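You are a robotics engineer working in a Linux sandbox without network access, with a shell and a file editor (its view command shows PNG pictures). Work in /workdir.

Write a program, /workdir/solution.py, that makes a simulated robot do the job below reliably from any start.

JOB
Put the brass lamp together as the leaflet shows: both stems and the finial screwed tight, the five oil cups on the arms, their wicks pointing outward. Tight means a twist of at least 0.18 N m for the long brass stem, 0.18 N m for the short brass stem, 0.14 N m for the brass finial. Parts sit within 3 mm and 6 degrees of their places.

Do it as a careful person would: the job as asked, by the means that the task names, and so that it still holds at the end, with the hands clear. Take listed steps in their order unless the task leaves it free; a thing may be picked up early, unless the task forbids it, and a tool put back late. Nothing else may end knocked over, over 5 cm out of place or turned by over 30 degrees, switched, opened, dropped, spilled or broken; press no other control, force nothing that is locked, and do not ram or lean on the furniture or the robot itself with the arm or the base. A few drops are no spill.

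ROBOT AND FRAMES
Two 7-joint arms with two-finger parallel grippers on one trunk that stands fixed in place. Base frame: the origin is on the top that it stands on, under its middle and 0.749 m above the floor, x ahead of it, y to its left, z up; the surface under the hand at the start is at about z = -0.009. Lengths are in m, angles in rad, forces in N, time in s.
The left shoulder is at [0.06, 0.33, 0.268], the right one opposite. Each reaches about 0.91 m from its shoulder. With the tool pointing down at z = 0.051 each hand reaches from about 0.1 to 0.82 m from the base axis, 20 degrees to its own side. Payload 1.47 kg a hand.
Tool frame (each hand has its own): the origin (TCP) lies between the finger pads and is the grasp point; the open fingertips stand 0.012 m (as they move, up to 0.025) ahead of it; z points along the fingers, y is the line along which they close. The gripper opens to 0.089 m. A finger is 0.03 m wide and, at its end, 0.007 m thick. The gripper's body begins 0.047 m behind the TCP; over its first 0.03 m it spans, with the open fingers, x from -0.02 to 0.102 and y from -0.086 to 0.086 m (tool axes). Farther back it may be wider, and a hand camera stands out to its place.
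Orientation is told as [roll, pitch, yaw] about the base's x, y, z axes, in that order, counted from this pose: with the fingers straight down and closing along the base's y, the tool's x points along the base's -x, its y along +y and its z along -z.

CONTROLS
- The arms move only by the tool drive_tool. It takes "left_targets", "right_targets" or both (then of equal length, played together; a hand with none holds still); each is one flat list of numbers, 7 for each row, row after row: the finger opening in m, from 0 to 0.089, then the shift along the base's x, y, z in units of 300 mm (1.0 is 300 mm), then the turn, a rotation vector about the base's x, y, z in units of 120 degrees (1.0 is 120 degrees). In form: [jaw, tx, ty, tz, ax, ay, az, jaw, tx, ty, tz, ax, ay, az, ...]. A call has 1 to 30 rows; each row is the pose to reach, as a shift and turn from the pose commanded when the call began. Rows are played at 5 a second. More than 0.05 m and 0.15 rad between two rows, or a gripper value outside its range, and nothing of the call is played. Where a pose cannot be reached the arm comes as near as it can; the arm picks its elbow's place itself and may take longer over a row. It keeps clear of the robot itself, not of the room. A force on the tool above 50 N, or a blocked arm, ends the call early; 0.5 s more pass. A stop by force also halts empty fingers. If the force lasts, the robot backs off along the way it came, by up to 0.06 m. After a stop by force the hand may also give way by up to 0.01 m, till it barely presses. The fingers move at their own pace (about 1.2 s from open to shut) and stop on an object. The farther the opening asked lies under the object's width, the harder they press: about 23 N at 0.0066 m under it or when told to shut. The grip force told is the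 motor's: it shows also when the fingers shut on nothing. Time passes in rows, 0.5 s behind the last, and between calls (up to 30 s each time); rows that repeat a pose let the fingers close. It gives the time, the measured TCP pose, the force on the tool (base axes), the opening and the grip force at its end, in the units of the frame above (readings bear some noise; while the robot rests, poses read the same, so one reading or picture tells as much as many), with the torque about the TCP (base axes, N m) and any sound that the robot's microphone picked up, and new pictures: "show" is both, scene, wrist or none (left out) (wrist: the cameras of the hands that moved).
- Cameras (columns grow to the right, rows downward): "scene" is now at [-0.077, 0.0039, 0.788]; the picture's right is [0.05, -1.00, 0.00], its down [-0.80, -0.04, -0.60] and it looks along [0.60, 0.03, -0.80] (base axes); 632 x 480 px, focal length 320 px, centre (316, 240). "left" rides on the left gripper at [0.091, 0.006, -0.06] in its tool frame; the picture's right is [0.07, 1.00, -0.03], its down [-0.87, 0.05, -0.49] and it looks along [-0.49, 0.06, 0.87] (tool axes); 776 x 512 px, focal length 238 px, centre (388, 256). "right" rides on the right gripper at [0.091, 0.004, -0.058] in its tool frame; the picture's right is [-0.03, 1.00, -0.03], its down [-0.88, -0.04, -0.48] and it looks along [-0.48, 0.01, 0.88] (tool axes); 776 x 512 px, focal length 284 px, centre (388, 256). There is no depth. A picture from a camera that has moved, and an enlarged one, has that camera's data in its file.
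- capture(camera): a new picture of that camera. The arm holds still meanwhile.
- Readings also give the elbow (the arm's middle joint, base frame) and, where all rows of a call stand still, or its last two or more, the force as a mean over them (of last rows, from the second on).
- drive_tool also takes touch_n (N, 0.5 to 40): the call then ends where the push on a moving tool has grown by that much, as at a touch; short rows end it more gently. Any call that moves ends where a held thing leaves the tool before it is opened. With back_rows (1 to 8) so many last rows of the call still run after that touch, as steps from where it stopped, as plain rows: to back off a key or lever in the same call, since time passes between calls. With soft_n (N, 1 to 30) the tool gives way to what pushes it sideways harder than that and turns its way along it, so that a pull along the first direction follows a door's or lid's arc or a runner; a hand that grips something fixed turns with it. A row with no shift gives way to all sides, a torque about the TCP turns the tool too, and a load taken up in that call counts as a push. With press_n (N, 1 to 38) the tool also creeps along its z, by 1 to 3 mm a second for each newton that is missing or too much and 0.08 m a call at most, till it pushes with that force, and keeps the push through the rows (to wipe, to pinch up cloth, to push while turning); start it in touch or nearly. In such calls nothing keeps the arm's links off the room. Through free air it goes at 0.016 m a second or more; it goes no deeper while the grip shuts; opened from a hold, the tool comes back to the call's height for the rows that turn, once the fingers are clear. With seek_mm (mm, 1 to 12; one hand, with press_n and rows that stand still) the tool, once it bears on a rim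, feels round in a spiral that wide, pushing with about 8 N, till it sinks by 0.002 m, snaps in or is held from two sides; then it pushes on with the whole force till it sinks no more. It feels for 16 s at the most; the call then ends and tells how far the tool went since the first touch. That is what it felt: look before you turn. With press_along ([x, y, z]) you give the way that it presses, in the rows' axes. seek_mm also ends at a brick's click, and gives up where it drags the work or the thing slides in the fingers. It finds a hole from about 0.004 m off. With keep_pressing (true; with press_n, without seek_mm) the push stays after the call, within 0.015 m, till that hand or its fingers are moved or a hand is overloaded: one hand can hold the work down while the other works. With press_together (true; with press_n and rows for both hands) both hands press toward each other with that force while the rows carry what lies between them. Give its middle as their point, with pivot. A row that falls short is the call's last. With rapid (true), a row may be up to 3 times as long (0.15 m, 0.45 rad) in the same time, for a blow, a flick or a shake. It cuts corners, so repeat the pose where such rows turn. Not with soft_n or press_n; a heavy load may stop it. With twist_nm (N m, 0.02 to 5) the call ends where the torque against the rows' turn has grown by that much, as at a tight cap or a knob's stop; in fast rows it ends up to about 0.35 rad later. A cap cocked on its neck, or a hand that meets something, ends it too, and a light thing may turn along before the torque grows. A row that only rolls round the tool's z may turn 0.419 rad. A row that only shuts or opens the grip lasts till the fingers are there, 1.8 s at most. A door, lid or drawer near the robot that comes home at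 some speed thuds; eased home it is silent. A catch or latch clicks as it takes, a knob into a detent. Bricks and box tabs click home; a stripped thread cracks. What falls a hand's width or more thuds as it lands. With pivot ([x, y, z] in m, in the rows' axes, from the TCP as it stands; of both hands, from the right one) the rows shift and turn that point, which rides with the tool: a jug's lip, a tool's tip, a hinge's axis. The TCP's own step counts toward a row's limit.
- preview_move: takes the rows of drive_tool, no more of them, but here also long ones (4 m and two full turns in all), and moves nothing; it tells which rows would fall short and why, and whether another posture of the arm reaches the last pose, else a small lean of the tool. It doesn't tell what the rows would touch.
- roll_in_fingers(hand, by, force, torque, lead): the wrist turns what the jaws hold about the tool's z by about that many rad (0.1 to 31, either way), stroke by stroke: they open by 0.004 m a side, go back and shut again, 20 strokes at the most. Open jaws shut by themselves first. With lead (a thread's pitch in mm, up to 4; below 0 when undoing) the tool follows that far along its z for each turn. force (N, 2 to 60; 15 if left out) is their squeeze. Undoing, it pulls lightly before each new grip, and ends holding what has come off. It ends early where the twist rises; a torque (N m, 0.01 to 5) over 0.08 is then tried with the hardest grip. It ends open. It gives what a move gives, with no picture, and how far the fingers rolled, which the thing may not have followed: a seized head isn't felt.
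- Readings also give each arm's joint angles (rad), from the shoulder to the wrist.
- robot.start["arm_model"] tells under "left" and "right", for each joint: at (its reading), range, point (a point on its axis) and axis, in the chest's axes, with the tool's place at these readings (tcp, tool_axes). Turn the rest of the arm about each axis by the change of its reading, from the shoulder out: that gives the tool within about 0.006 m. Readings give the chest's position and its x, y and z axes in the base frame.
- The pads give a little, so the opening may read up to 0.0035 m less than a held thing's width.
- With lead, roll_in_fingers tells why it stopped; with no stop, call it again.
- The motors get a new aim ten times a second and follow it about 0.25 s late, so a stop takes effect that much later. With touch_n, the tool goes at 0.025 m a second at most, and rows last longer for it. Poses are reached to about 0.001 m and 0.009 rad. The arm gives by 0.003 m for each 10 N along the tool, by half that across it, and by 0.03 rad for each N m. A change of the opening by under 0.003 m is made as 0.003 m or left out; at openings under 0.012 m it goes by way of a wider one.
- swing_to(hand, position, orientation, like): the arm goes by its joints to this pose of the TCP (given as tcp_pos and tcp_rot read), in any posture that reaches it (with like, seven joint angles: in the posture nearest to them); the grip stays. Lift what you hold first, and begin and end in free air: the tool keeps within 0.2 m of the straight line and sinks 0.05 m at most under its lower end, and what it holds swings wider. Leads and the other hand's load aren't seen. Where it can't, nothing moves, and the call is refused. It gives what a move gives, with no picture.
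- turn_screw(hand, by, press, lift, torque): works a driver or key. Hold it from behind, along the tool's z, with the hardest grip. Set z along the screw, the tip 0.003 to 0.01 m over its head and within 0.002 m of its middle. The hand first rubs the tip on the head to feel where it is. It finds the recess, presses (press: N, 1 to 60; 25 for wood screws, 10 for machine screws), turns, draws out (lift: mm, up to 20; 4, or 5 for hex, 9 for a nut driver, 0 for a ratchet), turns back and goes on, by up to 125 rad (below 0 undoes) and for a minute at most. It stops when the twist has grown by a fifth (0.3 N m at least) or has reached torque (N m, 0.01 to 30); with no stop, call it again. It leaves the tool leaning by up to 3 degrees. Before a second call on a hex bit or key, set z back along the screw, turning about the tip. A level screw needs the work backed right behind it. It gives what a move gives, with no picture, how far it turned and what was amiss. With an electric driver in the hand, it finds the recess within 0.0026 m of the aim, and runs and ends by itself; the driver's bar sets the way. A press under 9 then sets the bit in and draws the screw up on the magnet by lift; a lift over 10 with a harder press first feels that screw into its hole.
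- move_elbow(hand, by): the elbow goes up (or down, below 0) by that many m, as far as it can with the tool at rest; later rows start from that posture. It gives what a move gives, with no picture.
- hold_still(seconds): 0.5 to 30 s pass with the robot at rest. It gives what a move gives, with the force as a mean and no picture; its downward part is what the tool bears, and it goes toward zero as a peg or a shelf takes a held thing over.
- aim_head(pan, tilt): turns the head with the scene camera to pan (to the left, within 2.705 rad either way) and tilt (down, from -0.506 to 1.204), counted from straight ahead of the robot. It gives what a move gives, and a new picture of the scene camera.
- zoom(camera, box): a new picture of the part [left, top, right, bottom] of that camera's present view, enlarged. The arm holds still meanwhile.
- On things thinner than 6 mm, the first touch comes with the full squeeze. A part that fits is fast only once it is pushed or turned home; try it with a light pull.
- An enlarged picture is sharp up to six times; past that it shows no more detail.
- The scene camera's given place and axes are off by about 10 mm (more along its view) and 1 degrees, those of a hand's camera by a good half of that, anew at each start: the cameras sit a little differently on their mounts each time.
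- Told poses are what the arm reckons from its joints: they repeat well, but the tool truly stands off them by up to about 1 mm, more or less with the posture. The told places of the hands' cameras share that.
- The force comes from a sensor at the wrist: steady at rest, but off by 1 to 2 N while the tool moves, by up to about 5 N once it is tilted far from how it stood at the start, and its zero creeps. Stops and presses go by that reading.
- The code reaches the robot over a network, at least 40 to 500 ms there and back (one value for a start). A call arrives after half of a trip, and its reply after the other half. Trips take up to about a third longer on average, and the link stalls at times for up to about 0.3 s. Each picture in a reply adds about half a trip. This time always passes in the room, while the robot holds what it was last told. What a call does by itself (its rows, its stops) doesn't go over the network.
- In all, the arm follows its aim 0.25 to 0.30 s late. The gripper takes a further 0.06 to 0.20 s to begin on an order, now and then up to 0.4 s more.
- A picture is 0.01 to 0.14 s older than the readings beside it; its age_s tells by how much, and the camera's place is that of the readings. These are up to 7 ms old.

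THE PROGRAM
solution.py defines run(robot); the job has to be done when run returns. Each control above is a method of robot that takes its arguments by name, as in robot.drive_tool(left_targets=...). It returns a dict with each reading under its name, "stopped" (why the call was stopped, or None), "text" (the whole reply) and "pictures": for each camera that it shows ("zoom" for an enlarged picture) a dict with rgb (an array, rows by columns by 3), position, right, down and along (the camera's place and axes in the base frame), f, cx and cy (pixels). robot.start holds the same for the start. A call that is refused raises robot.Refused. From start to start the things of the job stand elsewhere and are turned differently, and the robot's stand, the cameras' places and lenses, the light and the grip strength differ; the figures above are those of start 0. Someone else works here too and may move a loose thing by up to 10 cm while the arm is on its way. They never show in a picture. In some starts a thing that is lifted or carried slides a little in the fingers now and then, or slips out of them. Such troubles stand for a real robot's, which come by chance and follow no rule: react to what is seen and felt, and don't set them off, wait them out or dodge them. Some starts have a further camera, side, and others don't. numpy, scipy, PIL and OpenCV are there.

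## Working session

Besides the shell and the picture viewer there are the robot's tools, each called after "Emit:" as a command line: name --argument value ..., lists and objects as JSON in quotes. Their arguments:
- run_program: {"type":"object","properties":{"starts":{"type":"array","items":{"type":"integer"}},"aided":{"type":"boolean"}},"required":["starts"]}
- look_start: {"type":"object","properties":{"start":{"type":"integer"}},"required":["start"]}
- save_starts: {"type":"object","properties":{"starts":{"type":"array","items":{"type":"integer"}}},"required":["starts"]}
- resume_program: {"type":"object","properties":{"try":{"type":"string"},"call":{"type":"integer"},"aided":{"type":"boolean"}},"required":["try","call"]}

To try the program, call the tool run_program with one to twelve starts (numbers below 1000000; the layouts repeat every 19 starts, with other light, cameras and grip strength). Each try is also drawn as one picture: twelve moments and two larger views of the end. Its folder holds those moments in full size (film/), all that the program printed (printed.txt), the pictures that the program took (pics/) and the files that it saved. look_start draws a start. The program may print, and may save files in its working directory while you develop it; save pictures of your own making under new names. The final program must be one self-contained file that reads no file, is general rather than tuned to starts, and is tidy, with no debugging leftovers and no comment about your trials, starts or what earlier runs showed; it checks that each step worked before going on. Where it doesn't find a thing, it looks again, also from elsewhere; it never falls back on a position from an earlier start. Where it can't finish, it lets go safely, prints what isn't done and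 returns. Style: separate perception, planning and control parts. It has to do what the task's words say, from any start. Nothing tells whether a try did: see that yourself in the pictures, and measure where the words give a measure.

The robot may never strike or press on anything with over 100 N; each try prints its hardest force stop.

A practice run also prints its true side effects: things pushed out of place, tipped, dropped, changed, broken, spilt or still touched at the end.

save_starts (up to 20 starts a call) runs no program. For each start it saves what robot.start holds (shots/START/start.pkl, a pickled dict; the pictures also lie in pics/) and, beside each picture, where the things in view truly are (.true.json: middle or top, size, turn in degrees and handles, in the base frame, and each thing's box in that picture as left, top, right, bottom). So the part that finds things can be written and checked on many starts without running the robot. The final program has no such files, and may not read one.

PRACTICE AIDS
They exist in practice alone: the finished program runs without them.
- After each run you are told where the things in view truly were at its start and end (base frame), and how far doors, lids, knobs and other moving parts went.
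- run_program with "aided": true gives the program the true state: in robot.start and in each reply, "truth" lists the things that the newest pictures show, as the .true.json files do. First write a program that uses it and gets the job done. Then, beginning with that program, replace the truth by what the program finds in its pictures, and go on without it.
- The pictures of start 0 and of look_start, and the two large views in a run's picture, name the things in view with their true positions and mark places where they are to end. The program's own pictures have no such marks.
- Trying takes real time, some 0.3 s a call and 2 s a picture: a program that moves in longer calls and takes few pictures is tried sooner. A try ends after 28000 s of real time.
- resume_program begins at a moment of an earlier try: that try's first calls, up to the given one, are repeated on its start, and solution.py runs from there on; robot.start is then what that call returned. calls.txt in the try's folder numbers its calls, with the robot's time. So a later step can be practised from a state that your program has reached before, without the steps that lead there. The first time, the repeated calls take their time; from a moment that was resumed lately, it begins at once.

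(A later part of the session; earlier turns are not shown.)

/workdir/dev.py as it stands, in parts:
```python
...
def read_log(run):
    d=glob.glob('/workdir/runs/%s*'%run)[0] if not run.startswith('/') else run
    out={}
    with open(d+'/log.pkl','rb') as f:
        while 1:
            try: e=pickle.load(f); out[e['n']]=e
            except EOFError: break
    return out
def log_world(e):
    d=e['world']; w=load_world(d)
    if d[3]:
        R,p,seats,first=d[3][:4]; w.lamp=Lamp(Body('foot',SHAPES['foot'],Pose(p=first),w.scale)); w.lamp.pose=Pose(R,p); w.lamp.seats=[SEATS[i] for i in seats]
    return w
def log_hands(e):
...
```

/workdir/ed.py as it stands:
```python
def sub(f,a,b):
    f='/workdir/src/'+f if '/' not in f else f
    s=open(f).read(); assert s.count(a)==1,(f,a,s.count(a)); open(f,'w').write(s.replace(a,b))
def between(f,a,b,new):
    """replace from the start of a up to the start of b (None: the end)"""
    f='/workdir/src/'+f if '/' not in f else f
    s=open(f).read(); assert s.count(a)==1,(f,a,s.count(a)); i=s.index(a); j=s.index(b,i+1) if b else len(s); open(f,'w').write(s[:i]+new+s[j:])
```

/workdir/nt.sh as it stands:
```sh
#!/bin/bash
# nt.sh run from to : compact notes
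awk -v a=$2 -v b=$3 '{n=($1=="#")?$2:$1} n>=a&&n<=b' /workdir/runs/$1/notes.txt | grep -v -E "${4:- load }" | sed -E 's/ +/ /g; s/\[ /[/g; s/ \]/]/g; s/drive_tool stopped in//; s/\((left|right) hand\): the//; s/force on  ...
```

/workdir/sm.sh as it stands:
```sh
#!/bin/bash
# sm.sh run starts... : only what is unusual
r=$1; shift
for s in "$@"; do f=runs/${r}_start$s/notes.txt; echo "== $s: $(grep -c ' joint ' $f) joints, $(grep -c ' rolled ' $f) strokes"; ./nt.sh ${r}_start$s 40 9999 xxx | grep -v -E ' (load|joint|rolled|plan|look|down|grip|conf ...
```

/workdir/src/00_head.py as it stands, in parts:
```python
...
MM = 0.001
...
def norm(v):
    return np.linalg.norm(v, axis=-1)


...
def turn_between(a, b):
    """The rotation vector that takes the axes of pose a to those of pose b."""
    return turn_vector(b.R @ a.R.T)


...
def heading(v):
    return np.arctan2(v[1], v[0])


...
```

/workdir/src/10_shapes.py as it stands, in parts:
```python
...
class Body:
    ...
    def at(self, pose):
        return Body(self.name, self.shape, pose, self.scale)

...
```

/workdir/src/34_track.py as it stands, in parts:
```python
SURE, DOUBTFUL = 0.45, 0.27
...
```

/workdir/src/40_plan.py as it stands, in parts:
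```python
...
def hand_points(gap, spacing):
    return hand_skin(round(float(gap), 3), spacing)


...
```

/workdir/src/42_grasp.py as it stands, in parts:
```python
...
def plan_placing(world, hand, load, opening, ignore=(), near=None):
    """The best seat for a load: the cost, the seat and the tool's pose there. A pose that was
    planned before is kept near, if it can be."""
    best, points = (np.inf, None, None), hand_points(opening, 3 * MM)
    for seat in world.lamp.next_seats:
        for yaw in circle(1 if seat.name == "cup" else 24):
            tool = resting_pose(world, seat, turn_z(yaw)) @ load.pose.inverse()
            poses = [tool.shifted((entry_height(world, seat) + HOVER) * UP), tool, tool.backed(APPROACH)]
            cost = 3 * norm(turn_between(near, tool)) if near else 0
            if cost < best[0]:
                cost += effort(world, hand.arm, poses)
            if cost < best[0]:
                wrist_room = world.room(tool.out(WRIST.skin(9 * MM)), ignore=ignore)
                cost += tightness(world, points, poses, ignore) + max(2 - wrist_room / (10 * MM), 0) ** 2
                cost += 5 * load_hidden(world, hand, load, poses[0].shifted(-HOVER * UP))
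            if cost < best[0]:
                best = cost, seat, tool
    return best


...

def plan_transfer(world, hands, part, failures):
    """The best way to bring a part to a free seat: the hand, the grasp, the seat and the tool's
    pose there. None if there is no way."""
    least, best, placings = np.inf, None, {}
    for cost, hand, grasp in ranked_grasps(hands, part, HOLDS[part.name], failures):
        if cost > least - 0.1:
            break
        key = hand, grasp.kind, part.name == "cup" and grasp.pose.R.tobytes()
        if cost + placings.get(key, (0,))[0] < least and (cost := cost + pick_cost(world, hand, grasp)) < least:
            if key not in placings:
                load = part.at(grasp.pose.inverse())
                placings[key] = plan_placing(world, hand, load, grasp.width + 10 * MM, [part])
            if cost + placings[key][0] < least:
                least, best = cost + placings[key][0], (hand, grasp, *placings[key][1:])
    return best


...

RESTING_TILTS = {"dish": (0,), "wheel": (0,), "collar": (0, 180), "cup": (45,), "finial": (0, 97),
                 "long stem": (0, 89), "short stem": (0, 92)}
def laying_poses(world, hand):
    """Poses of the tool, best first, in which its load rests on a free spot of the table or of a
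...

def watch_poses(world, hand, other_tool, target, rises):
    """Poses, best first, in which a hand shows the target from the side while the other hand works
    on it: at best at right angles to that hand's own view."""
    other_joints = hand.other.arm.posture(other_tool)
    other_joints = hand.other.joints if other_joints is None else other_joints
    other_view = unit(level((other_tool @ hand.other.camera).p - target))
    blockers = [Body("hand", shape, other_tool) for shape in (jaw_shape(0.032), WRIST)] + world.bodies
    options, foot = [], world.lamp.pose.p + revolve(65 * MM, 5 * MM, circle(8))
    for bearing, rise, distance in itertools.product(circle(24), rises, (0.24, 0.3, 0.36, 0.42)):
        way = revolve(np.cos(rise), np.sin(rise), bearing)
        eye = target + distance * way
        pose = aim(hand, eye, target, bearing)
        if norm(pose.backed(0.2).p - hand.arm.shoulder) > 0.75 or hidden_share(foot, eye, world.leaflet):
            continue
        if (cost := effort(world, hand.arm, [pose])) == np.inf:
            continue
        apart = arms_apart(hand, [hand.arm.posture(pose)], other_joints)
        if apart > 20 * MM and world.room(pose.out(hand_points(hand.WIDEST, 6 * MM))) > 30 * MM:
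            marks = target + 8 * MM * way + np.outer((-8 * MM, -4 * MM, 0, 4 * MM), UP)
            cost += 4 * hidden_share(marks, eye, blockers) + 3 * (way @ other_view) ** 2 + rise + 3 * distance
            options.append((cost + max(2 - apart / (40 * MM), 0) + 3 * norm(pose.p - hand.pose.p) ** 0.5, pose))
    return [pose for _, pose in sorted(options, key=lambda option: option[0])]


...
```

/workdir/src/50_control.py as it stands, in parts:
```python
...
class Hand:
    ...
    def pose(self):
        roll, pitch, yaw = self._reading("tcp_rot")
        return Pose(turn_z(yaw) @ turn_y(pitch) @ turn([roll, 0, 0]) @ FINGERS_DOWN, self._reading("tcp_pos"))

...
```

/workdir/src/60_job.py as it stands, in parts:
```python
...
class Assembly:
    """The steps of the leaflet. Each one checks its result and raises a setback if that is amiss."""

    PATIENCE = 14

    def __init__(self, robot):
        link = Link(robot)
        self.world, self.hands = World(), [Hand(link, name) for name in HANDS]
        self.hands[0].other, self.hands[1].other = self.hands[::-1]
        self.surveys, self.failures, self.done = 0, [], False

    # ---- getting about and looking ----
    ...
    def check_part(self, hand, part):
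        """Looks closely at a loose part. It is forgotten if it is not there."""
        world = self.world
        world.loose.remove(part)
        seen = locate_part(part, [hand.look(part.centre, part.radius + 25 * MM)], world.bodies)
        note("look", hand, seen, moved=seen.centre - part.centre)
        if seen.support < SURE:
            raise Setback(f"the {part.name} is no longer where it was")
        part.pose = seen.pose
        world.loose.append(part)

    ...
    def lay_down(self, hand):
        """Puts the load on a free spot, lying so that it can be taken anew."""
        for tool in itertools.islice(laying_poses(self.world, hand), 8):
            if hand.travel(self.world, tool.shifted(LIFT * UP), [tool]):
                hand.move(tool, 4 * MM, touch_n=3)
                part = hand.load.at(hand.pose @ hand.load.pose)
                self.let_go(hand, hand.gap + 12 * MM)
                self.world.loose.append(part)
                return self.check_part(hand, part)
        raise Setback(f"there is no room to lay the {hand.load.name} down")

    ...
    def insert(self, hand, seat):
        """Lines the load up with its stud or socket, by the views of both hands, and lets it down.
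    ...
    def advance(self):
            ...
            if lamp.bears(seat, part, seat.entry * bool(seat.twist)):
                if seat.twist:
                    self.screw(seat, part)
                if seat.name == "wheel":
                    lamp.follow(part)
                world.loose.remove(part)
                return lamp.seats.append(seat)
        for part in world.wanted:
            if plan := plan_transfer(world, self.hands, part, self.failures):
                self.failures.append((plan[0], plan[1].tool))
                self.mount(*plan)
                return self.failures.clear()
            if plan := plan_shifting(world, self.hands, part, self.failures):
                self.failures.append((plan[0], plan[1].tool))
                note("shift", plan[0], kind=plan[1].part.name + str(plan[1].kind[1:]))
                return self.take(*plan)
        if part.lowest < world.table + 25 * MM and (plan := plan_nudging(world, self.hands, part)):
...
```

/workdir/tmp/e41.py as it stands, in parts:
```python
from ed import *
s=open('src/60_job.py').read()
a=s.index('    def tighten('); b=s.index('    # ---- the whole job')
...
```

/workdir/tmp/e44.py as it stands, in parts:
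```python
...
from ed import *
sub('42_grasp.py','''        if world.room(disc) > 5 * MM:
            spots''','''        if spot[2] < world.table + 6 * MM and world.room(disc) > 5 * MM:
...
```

```bash
cd /workdir && cat > tmp/e45.py <<'E'
import sys; sys.path.insert(0,'.')
from ed import *
sub('42_grasp.py','''def plan_transfer(world, hands, part, failures):
    """The best way to bring a part to a free seat: the hand, the grasp, the seat and the tool's
    pose there. None if there is no way."""
    least, best, placings = np.inf, None, {}
''','''def plan_transfer(world, hands, part, failures, placings):
    """The best way to bring a part to a free seat: the hand, the grasp, the seat and the tool's
    pose there. None if there is no way. What is found out about the seats is kept in the placings."""
    least, best = np.inf, None
''')
sub('60_job.py','plan_transfer(world, self.hands, part, self.failures)','plan_transfer(world, self.hands, part, self.failures, {})')
sub('42_grasp.py','"cup": (45,)','"cup": (51,)')
sub('42_grasp.py','''def watch_poses(''','''def plan_laying(world, hand):
    """Poses of the tool to lay its load down: first those from which it can then be brought to its seat."""
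    load, tools, placings = hand.load, list(itertools.islice(laying_poses(world, hand), 24)), {}
    for tool in tools if any(seat.name == load.name for seat in world.lamp.next_seats) else ():
        if plan_transfer(world, [hand], load.at(tool @ load.pose), [], placings):
            yield tool
    yield from tools


def watch_poses(''')
sub('60_job.py','itertools.islice(laying_poses(self.world, hand), 8)','itertools.islice(plan_laying(self.world, hand), 12)')
E
python tmp/e45.py
cat > tmp/q73.py <<'E'
import sys; sys.path.insert(0,'.')
from dev import *
for run,n in (('029_start81',521),('029_start81',605)):
    L=read_log(run)
    e=L[n]; w=log_world(e); H=log_hands(e); h=H[0]; load=h.load
    t=time.time()
    for tool in itertools.islice(plan_laying(w,h),5):
        part=load.at(tool@load.pose)
        print((part.centre*1e3).round(),round(np.degrees(heading(part.pose.z))),round(np.degrees(part.pose.tilt)),round(time.time()-t,1))
E
python tmp/q73.py
```

```text
[500. 370.  18.] -121 50 16.5
[500. 370.  18.] -91 50 16.7
[500. 400.  18.] -121 50 28.7
[530. 400.  18.] -151 50 38.6
[530. 400.  18.] -121 50 38.8
[500. 370.  18.] -120 50 14.3
[500. 370.  18.] -90 50 14.5
[500. 400.  18.] -120 50 21.4
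[530. 400.  18.] -120 50 30.2
[500. 370.  18.] -60 50 34.4
```

```bash
cd /workdir && cat > tmp/e46.py <<'E'
import sys; sys.path.insert(0,'.')
from ed import *
sub('42_grasp.py','''    """The best seat for a load: the cost, the seat and the tool's pose there. A pose that was
    planned before is kept near, if it can be."""
    best, points = (np.inf, None, None), hand_points(opening, 3 * MM)
    for seat in world.lamp.next_seats:
''','''    """The best seat for a load: the cost, the seat and the tool's pose there. Far seats come first, which
    leaves the easy ones for a cup that lies badly. A pose that was planned before is kept near, if it can be."""
    best, points = (np.inf, None, None), hand_points(opening, 3 * MM)
    ahead = {seat: world.lamp.part(seat).pose.p[0] for seat in world.lamp.next_seats}
    for seat in sorted(ahead, key=ahead.get, reverse=True):
''')
sub('42_grasp.py','''            cost = 3 * norm(turn_between(near, tool)) if near else 0
''','''            cost = 3 * norm(turn_between(near, tool)) if near else 20 * (max(ahead.values()) - ahead[seat])
''')
sub('60_job.py','''        """Looks closely at a loose part. It is forgotten if it is not there."""''','''        """Looks closely at a loose part. It is forgotten if it is not there; with each try, less will do as proof."""''')
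sub('60_job.py','if seen.support < SURE:','if seen.support < np.interp(len(self.failures), (1, 4), (SURE, DOUBTFUL)):')
sub('60_job.py','PATIENCE = 14','PATIENCE = 24')
E
python tmp/e46.py; ./build.sh exp/dbg.py; cat src/00_head.py; grep -n "class Seat" -B3 -A32 src/10_shapes.py
```

```text
2310 solution.py
"""Puts the five-wick brass lamp together with two arms.

The file has five parts:
  shapes      what the lamp's parts, the trays, the leaflet and the hands look like
  perception  finds these shapes in the hand cameras' pictures and fits them to the edges
  planning    arm kinematics, clearances, paths and grasps
  control     the calls to the robot
  job         the steps of the leaflet, each with its checks and its second tries
Lengths are in metres; the drawings of the shapes are in millimetres.
"""
import contextlib
import itertools
from collections import Counter
from dataclasses import dataclass
from functools import cached_property, lru_cache

import cv2
import numpy as np
from scipy import ndimage, optimize

MM = 0.001
UP = np.array([0.0, 0.0, 1.0])
HANDS = ("left", "right")
FINGERS_DOWN = np.diag([-1.0, 1.0, -1.0])
CHANCE = np.random.default_rng(0)


class Setback(Exception):
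    """A step did not come off and may be tried anew."""


def norm(v):
    return np.linalg.norm(v, axis=-1)


def unit(v):
    v = np.asarray(v, float)
    return v / np.maximum(norm(v), 1e-12)[..., None]


def turn(vector):
    """The rotation matrix of a rotation vector."""
    return cv2.Rodrigues(np.asarray(vector, float))[0]


def turn_vector(matrix):
    return cv2.Rodrigues(matrix)[0].ravel()


def turn_y(angle):
    return turn([0.0, angle, 0.0])


def turn_z(angle):
    return turn([0.0, 0.0, angle])


def angle_between(a, b):
    return np.arctan2(norm(np.cross(a, b)), np.dot(a, b))


def turn_onto(a, b):
    """The least rotation that takes direction a to direction b."""
    return turn(unit(np.cross(a, b)) * angle_between(a, b))


def turn_between(a, b):
    """The rotation vector that takes the axes of pose a to those of pose b."""
    return turn_vector(b.R @ a.R.T)


def level(v):
    return v * np.array([1.0, 1.0, 0.0])


def heading(v):
    return np.arctan2(v[1], v[0])


def wrap(angle):
    return (angle + np.pi) % (2 * np.pi) - np.pi


def circle(count):
    return np.arange(count) * 2 * np.pi / count


class Pose:
    """A rigid placement: axes R (as columns) and origin p."""

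    def __init__(self, R=None, p=(0.0, 0.0, 0.0)):
        self.R = np.eye(3) if R is None else np.array(R, float)
        self.p = np.array(p, float)

    def __matmul__(self, other):
        return Pose(self.R @ other.R, self.R @ other.p + self.p)

    def inverse(self):
        return Pose(self.R.T, -self.p @ self.R)

    def out(self, points):
        return np.asarray(points) @ self.R.T + self.p

    def into(self, points):
        return (np.asarray(points) - self.p) @ self.R

    def shifted(self, shift):
        return Pose(self.R, self.p + shift)

    def turned(self, R, about):
        return Pose(R @ self.R, R @ (self.p - about) + about)

    def backed(self, distance):
        return self.shifted(-distance * self.z)

    @property
    def z(self):
        return self.R[:, 2]

    @property
    def tilt(self):
        return float(np.arccos(np.clip(self.R[2, 2], -1, 1)))
331-
332-
333-@dataclass(eq=False)
334:class Seat:
335-    """A part's place in the lamp. The part meets the stud or socket of its host at the height entry
336-    above that place. One that is screwed on has the twist that makes it tight."""
337-
338-    name: str
339-    pose: Pose
340-    host: str = ""
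341-    entry: float = 0.0
342-    twist: float = 0.0
343-
344-
345-SEATS = [Seat("foot", Pose()),
346-         Seat("dish", Pose(p=42.5 * MM * UP), "foot", 32.5 * MM),
347-         Seat("long stem", Pose(p=62.5 * MM * UP), "foot", 12.5 * MM, twist=0.18),
348-         Seat("collar", Pose(p=125.8 * MM * UP), "long stem", 26.2 * MM),
349-         Seat("short stem", Pose(p=139.8 * MM * UP), "long stem", 12.2 * MM, twist=0.18),
350-         Seat("wheel", Pose(p=186.7 * MM * UP), "short stem", 30.3 * MM),
351-         Seat("finial", Pose(p=204.6 * MM * UP), "short stem", 12.4 * MM, twist=0.14),
352-         *[Seat("cup", place.shifted(193.6 * MM * UP), "wheel", PEG) for place in ARM_PLACES]]
353-SEAT_OF = {seat.name: seat for seat in SEATS}
354-PITCH, THREAD = 1.25 * MM, 2.5 * MM
```

Emit:
run_program --starts '[81,100,119,138,83,92]' --aided true

```text
start 81: the program ran to its end; ended at 1047 s after 576 calls; force stops 0; side effects: none; picture: runs/030_start81/film.png
truly, at the start (base frame, m): brass lamp foot middle [0.629, 0.104, 0.035], turned -34.0 degrees; brass drip dish middle [0.518, -0.287, 0.011], turned -170.0 degrees; brass collar middle [0.665, -0.258, 0.008], turned 51.0 degrees; brass arm wheel middle [0.545, 0.377, 0.01], turned 151.0 degrees; brass oil cup middle [0.682, 0.265, 0.02], turned -82.0 degrees; brass oil cup middle [0.621, 0.295, 0.02], turned -82.0 degrees; brass oil cup middle [0.57, 0.251, 0.02], turned -82.0 degrees; brass oil cup middle [0.509, 0.28, 0.02], turned -82.0 degrees; brass oil cup middle [0.397, 0.292, 0.005], turned 175.0 degrees; long brass stem middle [0.475, -0.063, 0.013], turned 2.0 degrees; short brass stem middle [0.676, -0.155, 0.015], turned -124.0 degrees; brass finial middle [0.581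, -0.116, 0.013], turned 175.0 degrees; brass lamp leaflet middle [0.244, 0.079, 0.129], turned 101.0 degrees; red stem tray middle [0.586, -0.223, 0.004], turned 100.0 degrees; red cup tray middle [0.557, 0.35, 0.007], turned 98.0 degrees; teal t-shirt middle [0.256, 0.593, 0.029], its own corners (two of the hem, then the upper outer ends) [[0.242, 0.672, -0.002], [0.259, 0.601, -0.002], [0.163, 0.534, -0.002], [0.326, 0.656, -0.002]], the middle of its top edge [0.242, 0.508, 0.002], 20% lying open
truly, at the end (base frame, m): brass lamp foot middle [0.63, 0.104, 0.035], turned -38.0 degrees; brass drip dish middle [0.631, 0.105, 0.05], turned -43.0 degrees; brass collar middle [0.631, 0.105, 0.132], turned 37.0 degrees; brass arm wheel middle [0.625, 0.101, 0.196], turned 125.0 degrees; brass oil cup middle [0.65, 0.038, 0.208], turned -73.0 degrees; brass oil cup middle [0.653, 0.169, 0.208], turned 71.0 degrees; brass oil cup middle [0.576, 0.147, 0.208], turned 143.0 degrees; brass oil cup middle [0.699, 0.103, 0.208], turned -1.0 degrees; brass oil cup middle [0.574, 0.066, 0.208], turned -146.0 degrees; long brass stem middle [0.63, 0.104, 0.106], turned -2.0 degrees; short brass stem middle [0.63, 0.104, 0.178], turned -38.0 degrees; brass finial middle [0.63, 0.104, 0.235], turned 108.0 degrees; red cup tray middle [0.557, 0.35, 0.007], turned 98.0 degrees; red stem tray middle [0.586, -0.223, 0.004], turned 100.0 degrees; brass lamp leaflet middle [0.244, 0.079, 0.129], turned 101.0 degrees; teal t-shirt middle [0.256, 0.593, 0.029], its own corners (two of the hem, then the upper outer ends) [[0.242, 0.672, -0.002], [0.259, 0.601, -0.002], [0.163, 0.534, -0.002], [0.326, 0.656, -0.002]], the middle of its top edge [0.242, 0.508, 0.002], 20% lying open
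Setback: the wheel is no longer where it was.
Setback: there was no way to take the cup.
The lamp is put together.

start 100: the program ran to its end; ended at 1001 s after 541 calls; force stops 0; side effects: none; picture: runs/030_start100/film.png
truly, at the start (base frame, m): brass lamp foot middle [0.629, 0.104, 0.035], turned -34.0 degrees; brass drip dish middle [0.518, -0.287, 0.011], turned -170.0 degrees; brass collar middle [0.665, -0.258, 0.008], turned 51.0 degrees; brass arm wheel middle [0.545, 0.377, 0.01], turned 151.0 degrees; brass oil cup middle [0.682, 0.265, 0.02], turned -82.0 degrees; brass oil cup middle [0.621, 0.295, 0.02], turned -82.0 degrees; brass oil cup middle [0.57, 0.251, 0.02], turned -82.0 degrees; brass oil cup middle [0.509, 0.28, 0.02], turned -82.0 degrees; brass oil cup middle [0.397, 0.292, 0.005], turned 175.0 degrees; long brass stem middle [0.475, -0.063, 0.013], turned 2.0 degrees; short brass stem middle [0.676, -0.155, 0.015], turned -124.0 degrees; brass finial middle [0.581, -0.116, 0.013], turned 175.0 degrees; red cup tray middle [0.557, 0.35, 0.007], turned 98.0 degrees; brass lamp leaflet middle [0.244, 0.079, 0.129], turned 101.0 degrees; teal t-shirt middle [0.256, 0.593, 0.029], its own corners (two of the hem, then the upper outer ends) [[0.242, 0.672, -0.002], [0.259, 0.601, -0.002], [0.163, 0.534, -0.002], [0.326, 0.656, -0.002]], the middle of its top edge [0.242, 0.508, 0.002], 20% lying open; red stem tray middle [0.586, -0.223, 0.004], turned 100.0 degrees
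truly, at the end (base frame, m): brass lamp foot middle [0.63, 0.105, 0.035], turned -37.0 degrees; brass drip dish middle [0.63, 0.105, 0.05], turned -23.0 degrees; brass collar middle [0.63, 0.105, 0.132], turned 15.0 degrees; brass arm wheel middle [0.624, 0.102, 0.196], turned 118.0 degrees; brass oil cup middle [0.641, 0.036, 0.208], turned -80.0 degrees; brass oil cup middle [0.568, 0.072, 0.208], turned -153.0 degrees; brass oil cup middle [0.58, 0.153, 0.208], turned 135.0 degrees; brass oil cup middle [0.661, 0.166, 0.208], turned 63.0 degrees; brass oil cup middle [0.697, 0.094, 0.208], turned -9.0 degrees; long brass stem middle [0.63, 0.105, 0.106], turned 41.0 degrees; short brass stem middle [0.63, 0.105, 0.178], turned -48.0 degrees; brass finial middle [0.63, 0.105, 0.234], turned 152.0 degrees; red cup tray middle [0.557, 0.35, 0.007], turned 98.0 degrees; red stem tray middle [0.586, -0.223, 0.004], turned 100.0 degrees; brass lamp leaflet middle [0.244, 0.079, 0.129], turned 101.0 degrees; teal t-shirt middle [0.256, 0.593, 0.029], its own corners (two of the hem, then the upper outer ends) [[0.242, 0.672, -0.002], [0.259, 0.601, -0.002], [0.163, 0.534, -0.002], [0.326, 0.656, -0.002]], the middle of its top edge [0.242, 0.508, 0.002], 20% lying open
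The lamp is put together.

start 119: the program ran to its end; ended at 918 s after 552 calls; force stops 0; side effects: none; picture: runs/030_start119/film.png
truly, at the start (base frame, m): brass lamp foot middle [0.629, 0.104, 0.035], turned -34.0 degrees; brass drip dish middle [0.518, -0.287, 0.011], turned -170.0 degrees; brass collar middle [0.665, -0.258, 0.008], turned 51.0 degrees; brass arm wheel middle [0.545, 0.377, 0.01], turned 151.0 degrees; brass oil cup middle [0.682, 0.265, 0.02], turned -82.0 degrees; brass oil cup middle [0.621, 0.295, 0.02], turned -82.0 degrees; brass oil cup middle [0.57, 0.251, 0.02], turned -82.0 degrees; brass oil cup middle [0.509, 0.28, 0.02], turned -82.0 degrees; brass oil cup middle [0.397, 0.292, 0.005], turned 175.0 degrees; long brass stem middle [0.475, -0.063, 0.013], turned 2.0 degrees; short brass stem middle [0.676, -0.155, 0.015], turned -124.0 degrees; brass finial middle [0.581, -0.116, 0.013], turned 175.0 degrees; brass lamp leaflet middle [0.244, 0.079, 0.129], turned 101.0 degrees; red cup tray middle [0.557, 0.35, 0.007], turned 98.0 degrees; red stem tray middle [0.586, -0.223, 0.004], turned 100.0 degrees; teal t-shirt middle [0.256, 0.593, 0.029], its own corners (two of the hem, then the upper outer ends) [[0.242, 0.672, -0.002], [0.259, 0.601, -0.002], [0.163, 0.534, -0.002], [0.326, 0.656, -0.002]], the middle of its top edge [0.242, 0.508, 0.002], 20% lying open
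truly, at the end (base frame, m): brass lamp foot middle [0.632, 0.105, 0.035], turned -40.0 degrees; brass drip dish middle [0.632, 0.106, 0.05], turned -26.0 degrees; brass collar middle [0.631, 0.105, 0.132], turned 3.0 degrees; brass arm wheel middle [0.628, 0.101, 0.196], turned 139.0 degrees; brass oil cup middle [0.668, 0.047, 0.208], turned -58.0 degrees; brass oil cup middle [0.638, 0.175, 0.208], turned 86.0 degrees; brass oil cup middle [0.587, 0.053, 0.208], turned -131.0 degrees; brass oil cup middle [0.699, 0.121, 0.208], turned 13.0 degrees; brass oil cup middle [0.568, 0.132, 0.208], turned 157.0 degrees; long brass stem middle [0.632, 0.105, 0.106], turned -33.0 degrees; short brass stem middle [0.632, 0.105, 0.178], turned -47.0 degrees; brass finial middle [0.632, 0.105, 0.234], turned 179.0 degrees; red cup tray middle [0.556, 0.35, 0.007], turned 98.0 degrees; red stem tray middle [0.586, -0.223, 0.004], turned 100.0 degrees; brass lamp leaflet middle [0.244, 0.079, 0.129], turned 101.0 degrees; teal t-shirt middle [0.256, 0.593, 0.029], its own corners (two of the hem, then the upper outer ends) [[0.242, 0.672, -0.002], [0.259, 0.601, -0.002], [0.163, 0.534, -0.002], [0.326, 0.656, -0.002]], the middle of its top edge [0.242, 0.508, 0.002], 20% lying open
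Setback: there was no way to take the cup.
The lamp is put together.

start 138: the program ran to its end; ended at 1065 s after 537 calls; force stops 0; side effects: none; picture: runs/030_start138/film.png
truly, at the start (base frame, m): brass lamp foot middle [0.629, 0.104, 0.035], turned -34.0 degrees; brass drip dish middle [0.518, -0.287, 0.011], turned -170.0 degrees; brass collar middle [0.665, -0.258, 0.008], turned 51.0 degrees; brass arm wheel middle [0.545, 0.377, 0.01], turned 151.0 degrees; brass oil cup middle [0.682, 0.265, 0.02], turned -82.0 degrees; brass oil cup middle [0.621, 0.295, 0.02], turned -82.0 degrees; brass oil cup middle [0.57, 0.251, 0.02], turned -82.0 degrees; brass oil cup middle [0.509, 0.28, 0.02], turned -82.0 degrees; brass oil cup middle [0.397, 0.292, 0.005], turned 175.0 degrees; long brass stem middle [0.475, -0.063, 0.013], turned 2.0 degrees; short brass stem middle [0.676, -0.155, 0.015], turned -124.0 degrees; brass finial middle [0.581, -0.116, 0.013], turned 175.0 degrees; brass lamp leaflet middle [0.244, 0.079, 0.129], turned 101.0 degrees; red cup tray middle [0.557, 0.35, 0.007], turned 98.0 degrees; red stem tray middle [0.586, -0.223, 0.004], turned 100.0 degrees; teal t-shirt middle [0.256, 0.593, 0.029], its own corners (two of the hem, then the upper outer ends) [[0.242, 0.672, -0.002], [0.259, 0.601, -0.002], [0.163, 0.534, -0.002], [0.326, 0.656, -0.002]], the middle of its top edge [0.242, 0.508, 0.002], 20% lying open
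truly, at the end (base frame, m): brass lamp foot middle [0.624, 0.103, 0.035], turned -44.0 degrees; brass drip dish middle [0.625, 0.103, 0.05], turned 75.0 degrees; brass collar middle [0.624, 0.103, 0.132], turned -60.0 degrees; brass arm wheel middle [0.619, 0.099, 0.196], turned 120.0 degrees; brass oil cup middle [0.652, 0.165, 0.208], turned 66.0 degrees; brass oil cup middle [0.573, 0.148, 0.208], turned 138.0 degrees; brass oil cup middle [0.565, 0.068, 0.208], turned -150.0 degrees; brass oil cup middle [0.639, 0.035, 0.208], turned -78.0 degrees; brass oil cup middle [0.692, 0.096, 0.208], turned -7.0 degrees; long brass stem middle [0.624, 0.103, 0.106], turned 36.0 degrees; short brass stem middle [0.624, 0.103, 0.178], turned -48.0 degrees; brass finial middle [0.624, 0.103, 0.234], turned 158.0 degrees; red cup tray middle [0.556, 0.35, 0.007], turned 98.0 degrees; red stem tray middle [0.586, -0.223, 0.004], turned 100.0 degrees; brass lamp leaflet middle [0.244, 0.079, 0.129], turned 101.0 degrees; teal t-shirt middle [0.256, 0.593, 0.029], its own corners (two of the hem, then the upper outer ends) [[0.242, 0.672, -0.002], [0.259, 0.601, -0.002], [0.163, 0.534, -0.002], [0.326, 0.656, -0.002]], the middle of its top edge [0.242, 0.508, 0.002], 20% lying open
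The lamp is put together.

start 83: the program ran to its end; ended at 891 s after 540 calls; force stops 1, the hardest at 78 N; side effects: none; picture: runs/030_start83/film.png
truly, at the start (base frame, m): brass lamp foot middle [0.584, 0.039, 0.027], turned 93.0 degrees; brass drip dish middle [0.464, -0.284, 0.006], turned -54.0 degrees; brass collar middle [0.578, -0.292, 0.003], turned -6.0 degrees; brass arm wheel middle [0.541, 0.398, 0.006], turned 131.0 degrees; brass oil cup middle [0.642, 0.223, 0.014], turned -84.0 degrees; brass oil cup middle [0.588, 0.251, 0.014], turned -84.0 degrees; brass oil cup middle [0.54, 0.212, 0.014], turned -84.0 degrees; brass oil cup middle [0.485, 0.241, 0.014], turned -84.0 degrees; brass oil cup middle [0.404, 0.225, 0.006], turned 144.0 degrees; long brass stem middle [0.382, -0.083, 0.007], turned -17.0 degrees; short brass stem middle [0.535, -0.175, 0.009], turned 26.0 degrees; brass finial middle [0.592, -0.067, 0.004], turned 32.0 degrees; red cup tray middle [0.531, 0.303, 0.002], turned 96.0 degrees; red stem tray middle [0.519, -0.264, 0.0], turned 87.0 degrees; brass lamp leaflet middle [0.192, -0.063, 0.125], turned 92.0 degrees; teal t-shirt middle [0.246, 0.559, 0.024], its own corners (two of the hem, then the upper outer ends) [[0.239, 0.638, -0.006], [0.25, 0.567, -0.006], [0.149, 0.508, -0.006], [0.321, 0.616, -0.006]], the middle of its top edge [0.225, 0.475, -0.003], 20% lying open
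truly, at the end (base frame, m): brass lamp foot middle [0.587, 0.042, 0.027], turned 77.0 degrees; brass drip dish middle [0.587, 0.042, 0.041], turned 114.0 degrees; brass collar middle [0.586, 0.042, 0.115], turned -13.0 degrees; brass arm wheel middle [0.582, 0.038, 0.173], turned 125.0 degrees; brass oil cup middle [0.608, 0.101, 0.185], turned 71.0 degrees; brass oil cup middle [0.537, 0.079, 0.185], turned 143.0 degrees; brass oil cup middle [0.536, 0.006, 0.185], turned -145.0 degrees; brass oil cup middle [0.605, -0.018, 0.185], turned -73.0 degrees; brass oil cup middle [0.649, 0.04, 0.185], turned -1.0 degrees; long brass stem middle [0.587, 0.042, 0.092], turned 165.0 degrees; short brass stem middle [0.587, 0.042, 0.157], turned 142.0 degrees; brass finial middle [0.587, 0.042, 0.208], turned -165.0 degrees; red cup tray middle [0.53, 0.303, 0.002], turned 96.0 degrees; red stem tray middle [0.519, -0.264, 0.0], turned 87.0 degrees; teal t-shirt middle [0.246, 0.559, 0.024], its own corners (two of the hem, then the upper outer ends) [[0.239, 0.638, -0.006], [0.25, 0.567, -0.006], [0.149, 0.508, -0.006], [0.321, 0.616, -0.006]], the middle of its top edge [0.225, 0.475, -0.003], 20% lying open
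The lamp is put together.

start 92: the program ran to its end; ended at 864 s after 509 calls; force stops 1, the hardest at 88 N; side effects: none; picture: runs/030_start92/film.png
truly, at the start (base frame, m): brass lamp foot middle [0.603, -0.005, 0.038], turned -8.0 degrees; brass drip dish middle [0.421, -0.372, 0.014], turned 35.0 degrees; brass collar middle [0.554, -0.342, 0.011], turned -120.0 degrees; brass arm wheel middle [0.52, 0.33, 0.013], turned -121.0 degrees; brass oil cup middle [0.647, 0.191, 0.023], turned -91.0 degrees; brass oil cup middle [0.592, 0.229, 0.023], turned -93.0 degrees; brass oil cup middle [0.534, 0.193, 0.023], turned -91.0 degrees; brass oil cup middle [0.478, 0.232, 0.023], turned -91.0 degrees; brass oil cup middle [0.401, 0.236, 0.02], turned 33.0 degrees; long brass stem middle [0.472, -0.113, 0.016], turned -4.0 degrees; short brass stem middle [0.588, -0.276, 0.017], turned -101.0 degrees; brass finial middle [0.556, -0.136, 0.012], turned -79.0 degrees; brass lamp leaflet middle [0.2, -0.04, 0.132], turned 88.0 degrees; red cup tray middle [0.536, 0.293, 0.01], turned 89.0 degrees; teal t-shirt middle [0.314, 0.562, 0.031], its own corners (two of the hem, then the upper outer ends) [[0.316, 0.641, 0.001], [0.319, 0.569, 0.001], [0.212, 0.52, 0.0], [0.395, 0.611, 0.0]], the middle of its top edge [0.285, 0.48, 0.004], 20% lying open; red stem tray middle [0.493, -0.308, 0.007], turned 92.0 degrees
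truly, at the end (base frame, m): brass lamp foot middle [0.603, -0.006, 0.038], turned -9.0 degrees; brass drip dish middle [0.603, -0.005, 0.053], turned -40.0 degrees; brass collar middle [0.604, -0.006, 0.135], turned 137.0 degrees; brass arm wheel middle [0.605, -0.012, 0.199], turned -164.0 degrees; brass oil cup middle [0.547, -0.045, 0.211], turned -146.0 degrees; brass oil cup middle [0.549, 0.037, 0.211], turned 142.0 degrees; brass oil cup middle [0.622, -0.073, 0.211], turned -74.0 degrees; brass oil cup middle [0.672, -0.009, 0.211], turned -2.0 degrees; brass oil cup middle [0.627, 0.059, 0.211], turned 71.0 degrees; long brass stem middle [0.603, -0.006, 0.109], turned 136.0 degrees; short brass stem middle [0.603, -0.006, 0.181], turned 148.0 degrees; brass finial middle [0.603, -0.006, 0.237], turned -166.0 degrees; red stem tray middle [0.493, -0.308, 0.007], turned 92.0 degrees; red cup tray middle [0.536, 0.293, 0.01], turned 89.0 degrees; teal t-shirt middle [0.314, 0.562, 0.031], its own corners (two of the hem, then the upper outer ends) [[0.316, 0.641, 0.001], [0.319, 0.569, 0.001], [0.212, 0.52, 0.0], [0.395, 0.611, 0.0]], the middle of its top edge [0.285, 0.48, 0.004], 20% lying open
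The lamp is put together.
```

```bash
cd /workdir && N=30 ./sm.sh 030 81 100 119 138 83 92; grep -n -i -E "force on the tool (rose|exceed|was|above)|stopped" runs/030_start83/notes.txt runs/030_start92/notes.txt | grep -v -E "changed by as much|torque grew" | cut -c1-300
```

```text
== 81: 39 joints, 21 strokes
 248 428 SETBACK why=the wheel is no longer where it was
 279 480 survey lacking={}
 498 886 nudge l p[579.4 143.4 283.5] F[-0.4 0.2 0.4] g41.6/0 way=[-27.72 11.48 0.]
 503 905 SETBACK why=there was no way to take the cup
 530 952 survey lacking={}
== 100: 47 joints, 17 strokes
 359 654 shift l p[630.6 104.5 260.3] F[0. 0.5 -0.1] g56.8/0 kind=cup(-50, 1.5)
== 119: 39 joints, 17 strokes
 470 756 nudge l p[588.8 54.7 279.1] F[0.1 -0.4 -0.1] g41.5/0 way=[-27.72 11.48 0.]
 474 770 SETBACK why=there was no way to take the cup
 506 824 survey lacking={}
== 138: 45 joints, 17 strokes
 357 696 shift l p[625.3 103.8 259.9] F[0.5 -0.2 0.] g57.3/0 kind=cup(-50, 1.5)
== 83: 43 joints, 22 strokes
 # 144  row 1  force on the tool passed its limit at 78 N (the readings are from after the stop)
== 92: 48 joints, 14 strokes
 # 125  row 1  force on the tool passed its limit at 88 N (the readings are from after the stop)
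runs/030_start83/notes.txt:41:      # 144 drive_tool stopped in row 1 (right hand): the force on the tool passed its limit at 78 N (the readings are from after the stop)
runs/030_start92/notes.txt:42:      # 125 drive_tool stopped in row 1 (right hand): the force on the tool passed its limit at 88 N (the readings are from after the stop)
```

```bash
cd /workdir && ./nt.sh 030_start83 95 165 xxx; sed -n 138,150p runs/030_start83/calls.txt; ./nt.sh 030_start92 85 145 xxx; sed -n 119,130p runs/030_start92/calls.txt; grep -l "passed its limit" runs/*/notes.txt | while read f; do echo $f $(grep "passed its limit" $f | sed -E 's/.*# ([0-9]+).*limit at ([0-9]+).*/\1:\2N/'); done
```

```text
 97 184 rolled r p[584.5 38.7 92.9] F[-3.2 0.7 1.2] g28.4/24 twist=[0.02 -0.1 0.02] angle=1.8
 101 190 rolled r p[584.6 38.7 92.9] F[-3. 1.3 0.2] g28.0/24 twist=[0.03 -0.16 0.01] angle=1.95
 105 196 rolled r p[584.3 38.2 92.9] F[-3.8 -1.2 1.3] g28.0/24 twist=[0. 0.06 0.02] angle=1.8
 109 202 rolled r p[584.4 39.1 93.7] F[-2.8 2.8 0.8] g28.4/24 twist=[-0.01 0.01 0.01] angle=1.8
 113 208 rolled r p[584.4 38.9 93.] F[-3.3 0.6 1.4] g28.4/24 twist=[0.12 -0.01 0.01] angle=1.8
 117 214 rolled r p[584.5 38.5 93.1] F[-1. 1. 0.] g28.0/24 twist=[0.02 0.02 -0.03] angle=1.8
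 121 220 rolled r p[584.7 38.7 93.4] F[-3.5 -0.2 1.3] g28.4/24 twist=[0.1 -0.09 0.02] angle=1.8
 125 226 rolled r p[584.5 38.5 93.4] F[-3.9 0.4 1.] g28.4/24 twist=[0.03 -0.08 0.02] angle=1.8
 129 232 rolled r p[584.5 38.4 93.] F[-1.4 0.9 0.] g28.4/23 twist=[-0.01 0.01 -0.05] angle=1.8
 133 239 rolled r p[584.3 38.8 93.2] F[-3.6 0.6 1.1] g28.4/24 twist=[0.01 -0.06 0.05] angle=1.95
 # 137  row 3  twist
 137 244 rolled r p[584.9 38.1 93.1] F[-0.6 0.8 0.2] g28.0/24 twist=[-0.03 -0.1 -0.03] angle=1.95
 # 140  row 7  touch
 # 144  row 1  force on the tool passed its limit at 78 N (the readings are from after the stop)
 154 262 tight r p[588.6 40.8 87.1] F[-0.1 1.6 13.3] g28.4/24 twists=[0.01 0.03 0.03 0.06 0.11 0.17 0.24 0.16 0.27 0.32 0.05 0.39 0.4]
 159 265 confirm <long stem s0.66 t0.3 T[587 41 92] t0 y173 e[-0.1 1.3 -0.3]> off=[-0.42 -0.05 0.58] turn=[-0.27 -0.06 -0.]
 159 265 plan r p[586.3 39.3 104.5] F[-0.3 0.6 0.1] g58.8/0 kind=collar(0, 5.3) place=[0. 0. 7.]
 163 276 look r p[579.9 -290.8 66.4] F[-0.1 0.8 0.1] g52.0/0 <collar s0.82 t0.3 T[578 -292 3] t0 y-6 e[0.2 0.7 -0.4]> moved=[0.48 0.37 0.01]
 164 279 down r p[577.3 -290.4 21.] F[-0.1 0.7 -0.1] g52.0/0 short=-0.31
 165 282 grip r p[577.1 -291.3 21.4] F[0.9 1.4 2.1] g38.8/24 width=38.12
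138 245.5 s drive_tool
139 246.4 s drive_tool
140 248.5 s drive_tool
141 249.8 s drive_tool
142 250.7 s drive_tool
143 251.6 s drive_tool
144 252.9 s drive_tool
145 253.8 s drive_tool
146 254.7 s drive_tool
147 255.5 s drive_tool
148 256.4 s drive_tool
149 257.3 s drive_tool
150 258.2 s drive_tool
 86 151 load r p[587.3 -5.7 110.6] F[-0.2 0.9 -3.] g31.6/28 <long stem s0.73 t0.3 T[602 -6 124] t0 y178 e[-0.3 0.5 -0.7]> moved=[0.22 -0.59 0.06]
 86 151 joint r p[587.3 -5.7 110.6] F[-0.2 0.9 -3.] g31.6/28 <long stem s0.72 t0.4 T[602 -6 124] t0 y178 e[-0.3 0.7 -0.3]> off=[-1.04 -0.38 14.02] turn=[0.09 -0.38 -0.]
 89 152 load r p[588.8 -4.7 110.7] F[-0.2 0.8 -3.] g31.6/28 <long stem s0.75 t0.3 T[603 -5 125] t0 y178 e[0.1 0.5 -1.4]> moved=[0.28 -0.27 -0.04]
 89 152 joint r p[588.8 -4.7 110.7] F[-0.2 0.8 -3.] g31.6/28 <long stem s0.74 t0.4 T[603 -5 125] t0 y178 e[0.2 0.7 -1.]> off=[0.36 0.43 14.27] turn=[0.08 -0.38 -0.]
 # 90  row 11  touch
 92 156 load r p[588.4 -5.3 99.] F[-0.2 0.5 -3.1] g31.6/27 <long stem s0.66 t0.6 T[603 -5 113] t0 y178 e[0.1 -0.1 -1.2]> moved=[0.49 0.13 0.23]
 92 156 joint r p[588.4 -5.3 99.] F[-0.2 0.5 -3.1] g31.6/27 <long stem s0.66 t0.5 T[603 -5 113] t0 y178 e[0.2 0.1 -0.6]> off=[-0.27 0.43 2.65] turn=[0.52 -0.04 -0.]
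 96 159 confirm <long stem s0.69 t0.1 T[603 -5 113] t0 y178 e[-0.1 -0.1 -1.3]> off=[-0.61 0.09 4.45] turn=[0.12 -0.01 0.02]
 101 168 confirm <long stem s0.64 t0.2 T[603 -5 113] t0 y178 e[0.3 0.4 -1.4]> off=[0.26 -0.71 4.35] turn=[-0.05 0.24 0.02]
 105 177 rolled r p[603.4 -4.8 113.6] F[0.2 -1. -0.2] g31.2/28 twist=[0.04 0.01 -0.03] angle=5.55
 109 189 rolled r p[603.7 -4.8 112.9] F[0.4 -0.7 -0.3] g31.6/28 twist=[0.15 0.24 -0.02] angle=5.55
 113 199 rolled r p[603.5 -4.6 111.7] F[1.1 0.4 -0.4] g31.6/28 twist=[0.25 0.18 -0.05] angle=5.55
 # 117  row 9  twist
 117 207 rolled r p[603.1 -4. 111.6] F[0.7 1.5 -0.4] g31.2/28 twist=[-0.23 -0.05 -0.06] angle=5.55
 # 120  row 6  touch
 # 125  row 1  force on the tool passed its limit at 88 N (the readings are from after the stop)
 131 220 tight r p[606.5 -5.8 106.7] F[-3.3 -4.7 15.2] g31.2/27 twists=[0.03 0.06 0.04 -0.19 0.29 0.26 0.3 0.27 0.4 0.46]
 136 225 confirm <long stem s0.63 t0.3 T[604 -7 109] t0 y139 e[-0.4 1.2 -1.6]> off=[0.24 -0.73 0.19] turn=[0.06 0.25 -0.]
 136 225 plan r p[603.2 -4.5 124.1] F[-0.2 0.2 -0.3] g61.6/0 kind=collar(0, 5.3) place=[0. 0. 7.]
 141 237 look r p[555.7 -340.4 74.2] F[-0.3 0.6 0.] g55.6/0 <collar s0.78 t0.4 T[554 -342 11] t0 y-120 e[0.2 1.5 -0.6]> moved=[0.2 0.42 0.]
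 142 241 down r p[554.9 -339.7 29.3] F[0.1 0.7 -1.] g55.6/0 short=0.53
 143 242 grip r p[554.8 -339.6 29.3] F[-0.2 0.7 -0.5] g42.0/28 width=41.86
 145 244 load r p[554.4 -340. 66.9] F[-0.1 0.6 -1.8] g42.0/28 <collar s0.83 t0.1 T[553 -341 49] t0 y-119 e[0.6 0.6 -0.9]> moved=[0.09 -0.54 -0.12]
119 208.8 s drive_tool
120 210.6 s drive_tool
121 212.0 s drive_tool
122 212.9 s drive_tool
123 213.7 s drive_tool
124 214.5 s drive_tool
125 215.5 s drive_tool
126 216.3 s drive_tool
127 217.2 s drive_tool
128 218.0 s drive_tool
129 218.8 s drive_tool
130 219.6 s drive_tool
runs/018_start29/notes.txt 505:50N
runs/030_start83/notes.txt 144:78N
runs/030_start92/notes.txt 125:88N
```

```bash
cd /workdir; ls exp; sed -n 271,331p src/10_shapes.py
```

```text
arms.py
base.py
dbg.py
e1.py
e2.py
e3.py
e4.py
e5.py
e6.py
e7.py
s1.py
s2.py
turnfoot.py
undo.py
@lru_cache(None)
def jaw_shape(gap):
    """The fingers with their links and the palm, in the tool frame."""
    inner, tip = gap / 2 / MM, fingertip_reach(gap) / MM
    pieces = [finger_shape(gap), Block((-25, 25), (-52, 52), (-80, -46))]
    for side in (-1, 1):
        pieces += [Block((-10, 10), (side * inner, side * (inner + 13)), (tip - 45, tip - 10)),
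                   Block((-15, 15), (side * (inner + 1), side * (inner + 18)), (-47, tip - 38)),
                   Rod(17, (0, side * (inner + 11), tip - 48),
                       (0, side * (45 + 0.76 * inner), -41 - 0.54 * inner), (0, side * 42, -80))]
    return Shape(*pieces)


PALM = 46 * MM
WRIST = Shape(Block((-37, 37), (-52, 52), (-160, -80)), Block((-56, -37), (-18, 18), (-121, -80)),
              Block((75, 111), (-16, 22), (-99, -62)), Rod(16, (37, 0, -122), (84, 3, -89)))


@lru_cache(None)
def hand_skin(gap, spacing):
    return np.vstack([finger_shape(gap).skin(spacing), jaw_shape(gap).skin(2 * spacing),
                      WRIST.skin(3 * spacing)])


@dataclass(eq=False)
class Body:
    """A shape at its place and size, with how well the pictures bear that out (0 to 1)."""

    name: str
    shape: Shape
    pose: Pose
    scale: float = 1.0
    support: float = 0.0

    def at(self, pose):
        return Body(self.name, self.shape, pose, self.scale)

    def point(self, local):
        return self.pose.out(np.asarray(local) * self.scale)

    def local(self, points):
        return self.pose.into(points) / self.scale

    def distance(self, points):
        return self.shape.distance(self.local(points)) * self.scale

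    def skin(self, spacing):
        return self.point(self.shape.skin(spacing))

    @property
    def centre(self):
        return self.point(self.shape.centre)

    @property
    def radius(self):
        return self.shape.radius * self.scale

    @property
    def lowest(self):
        return self.skin(3 * MM)[:, 2].min()
```

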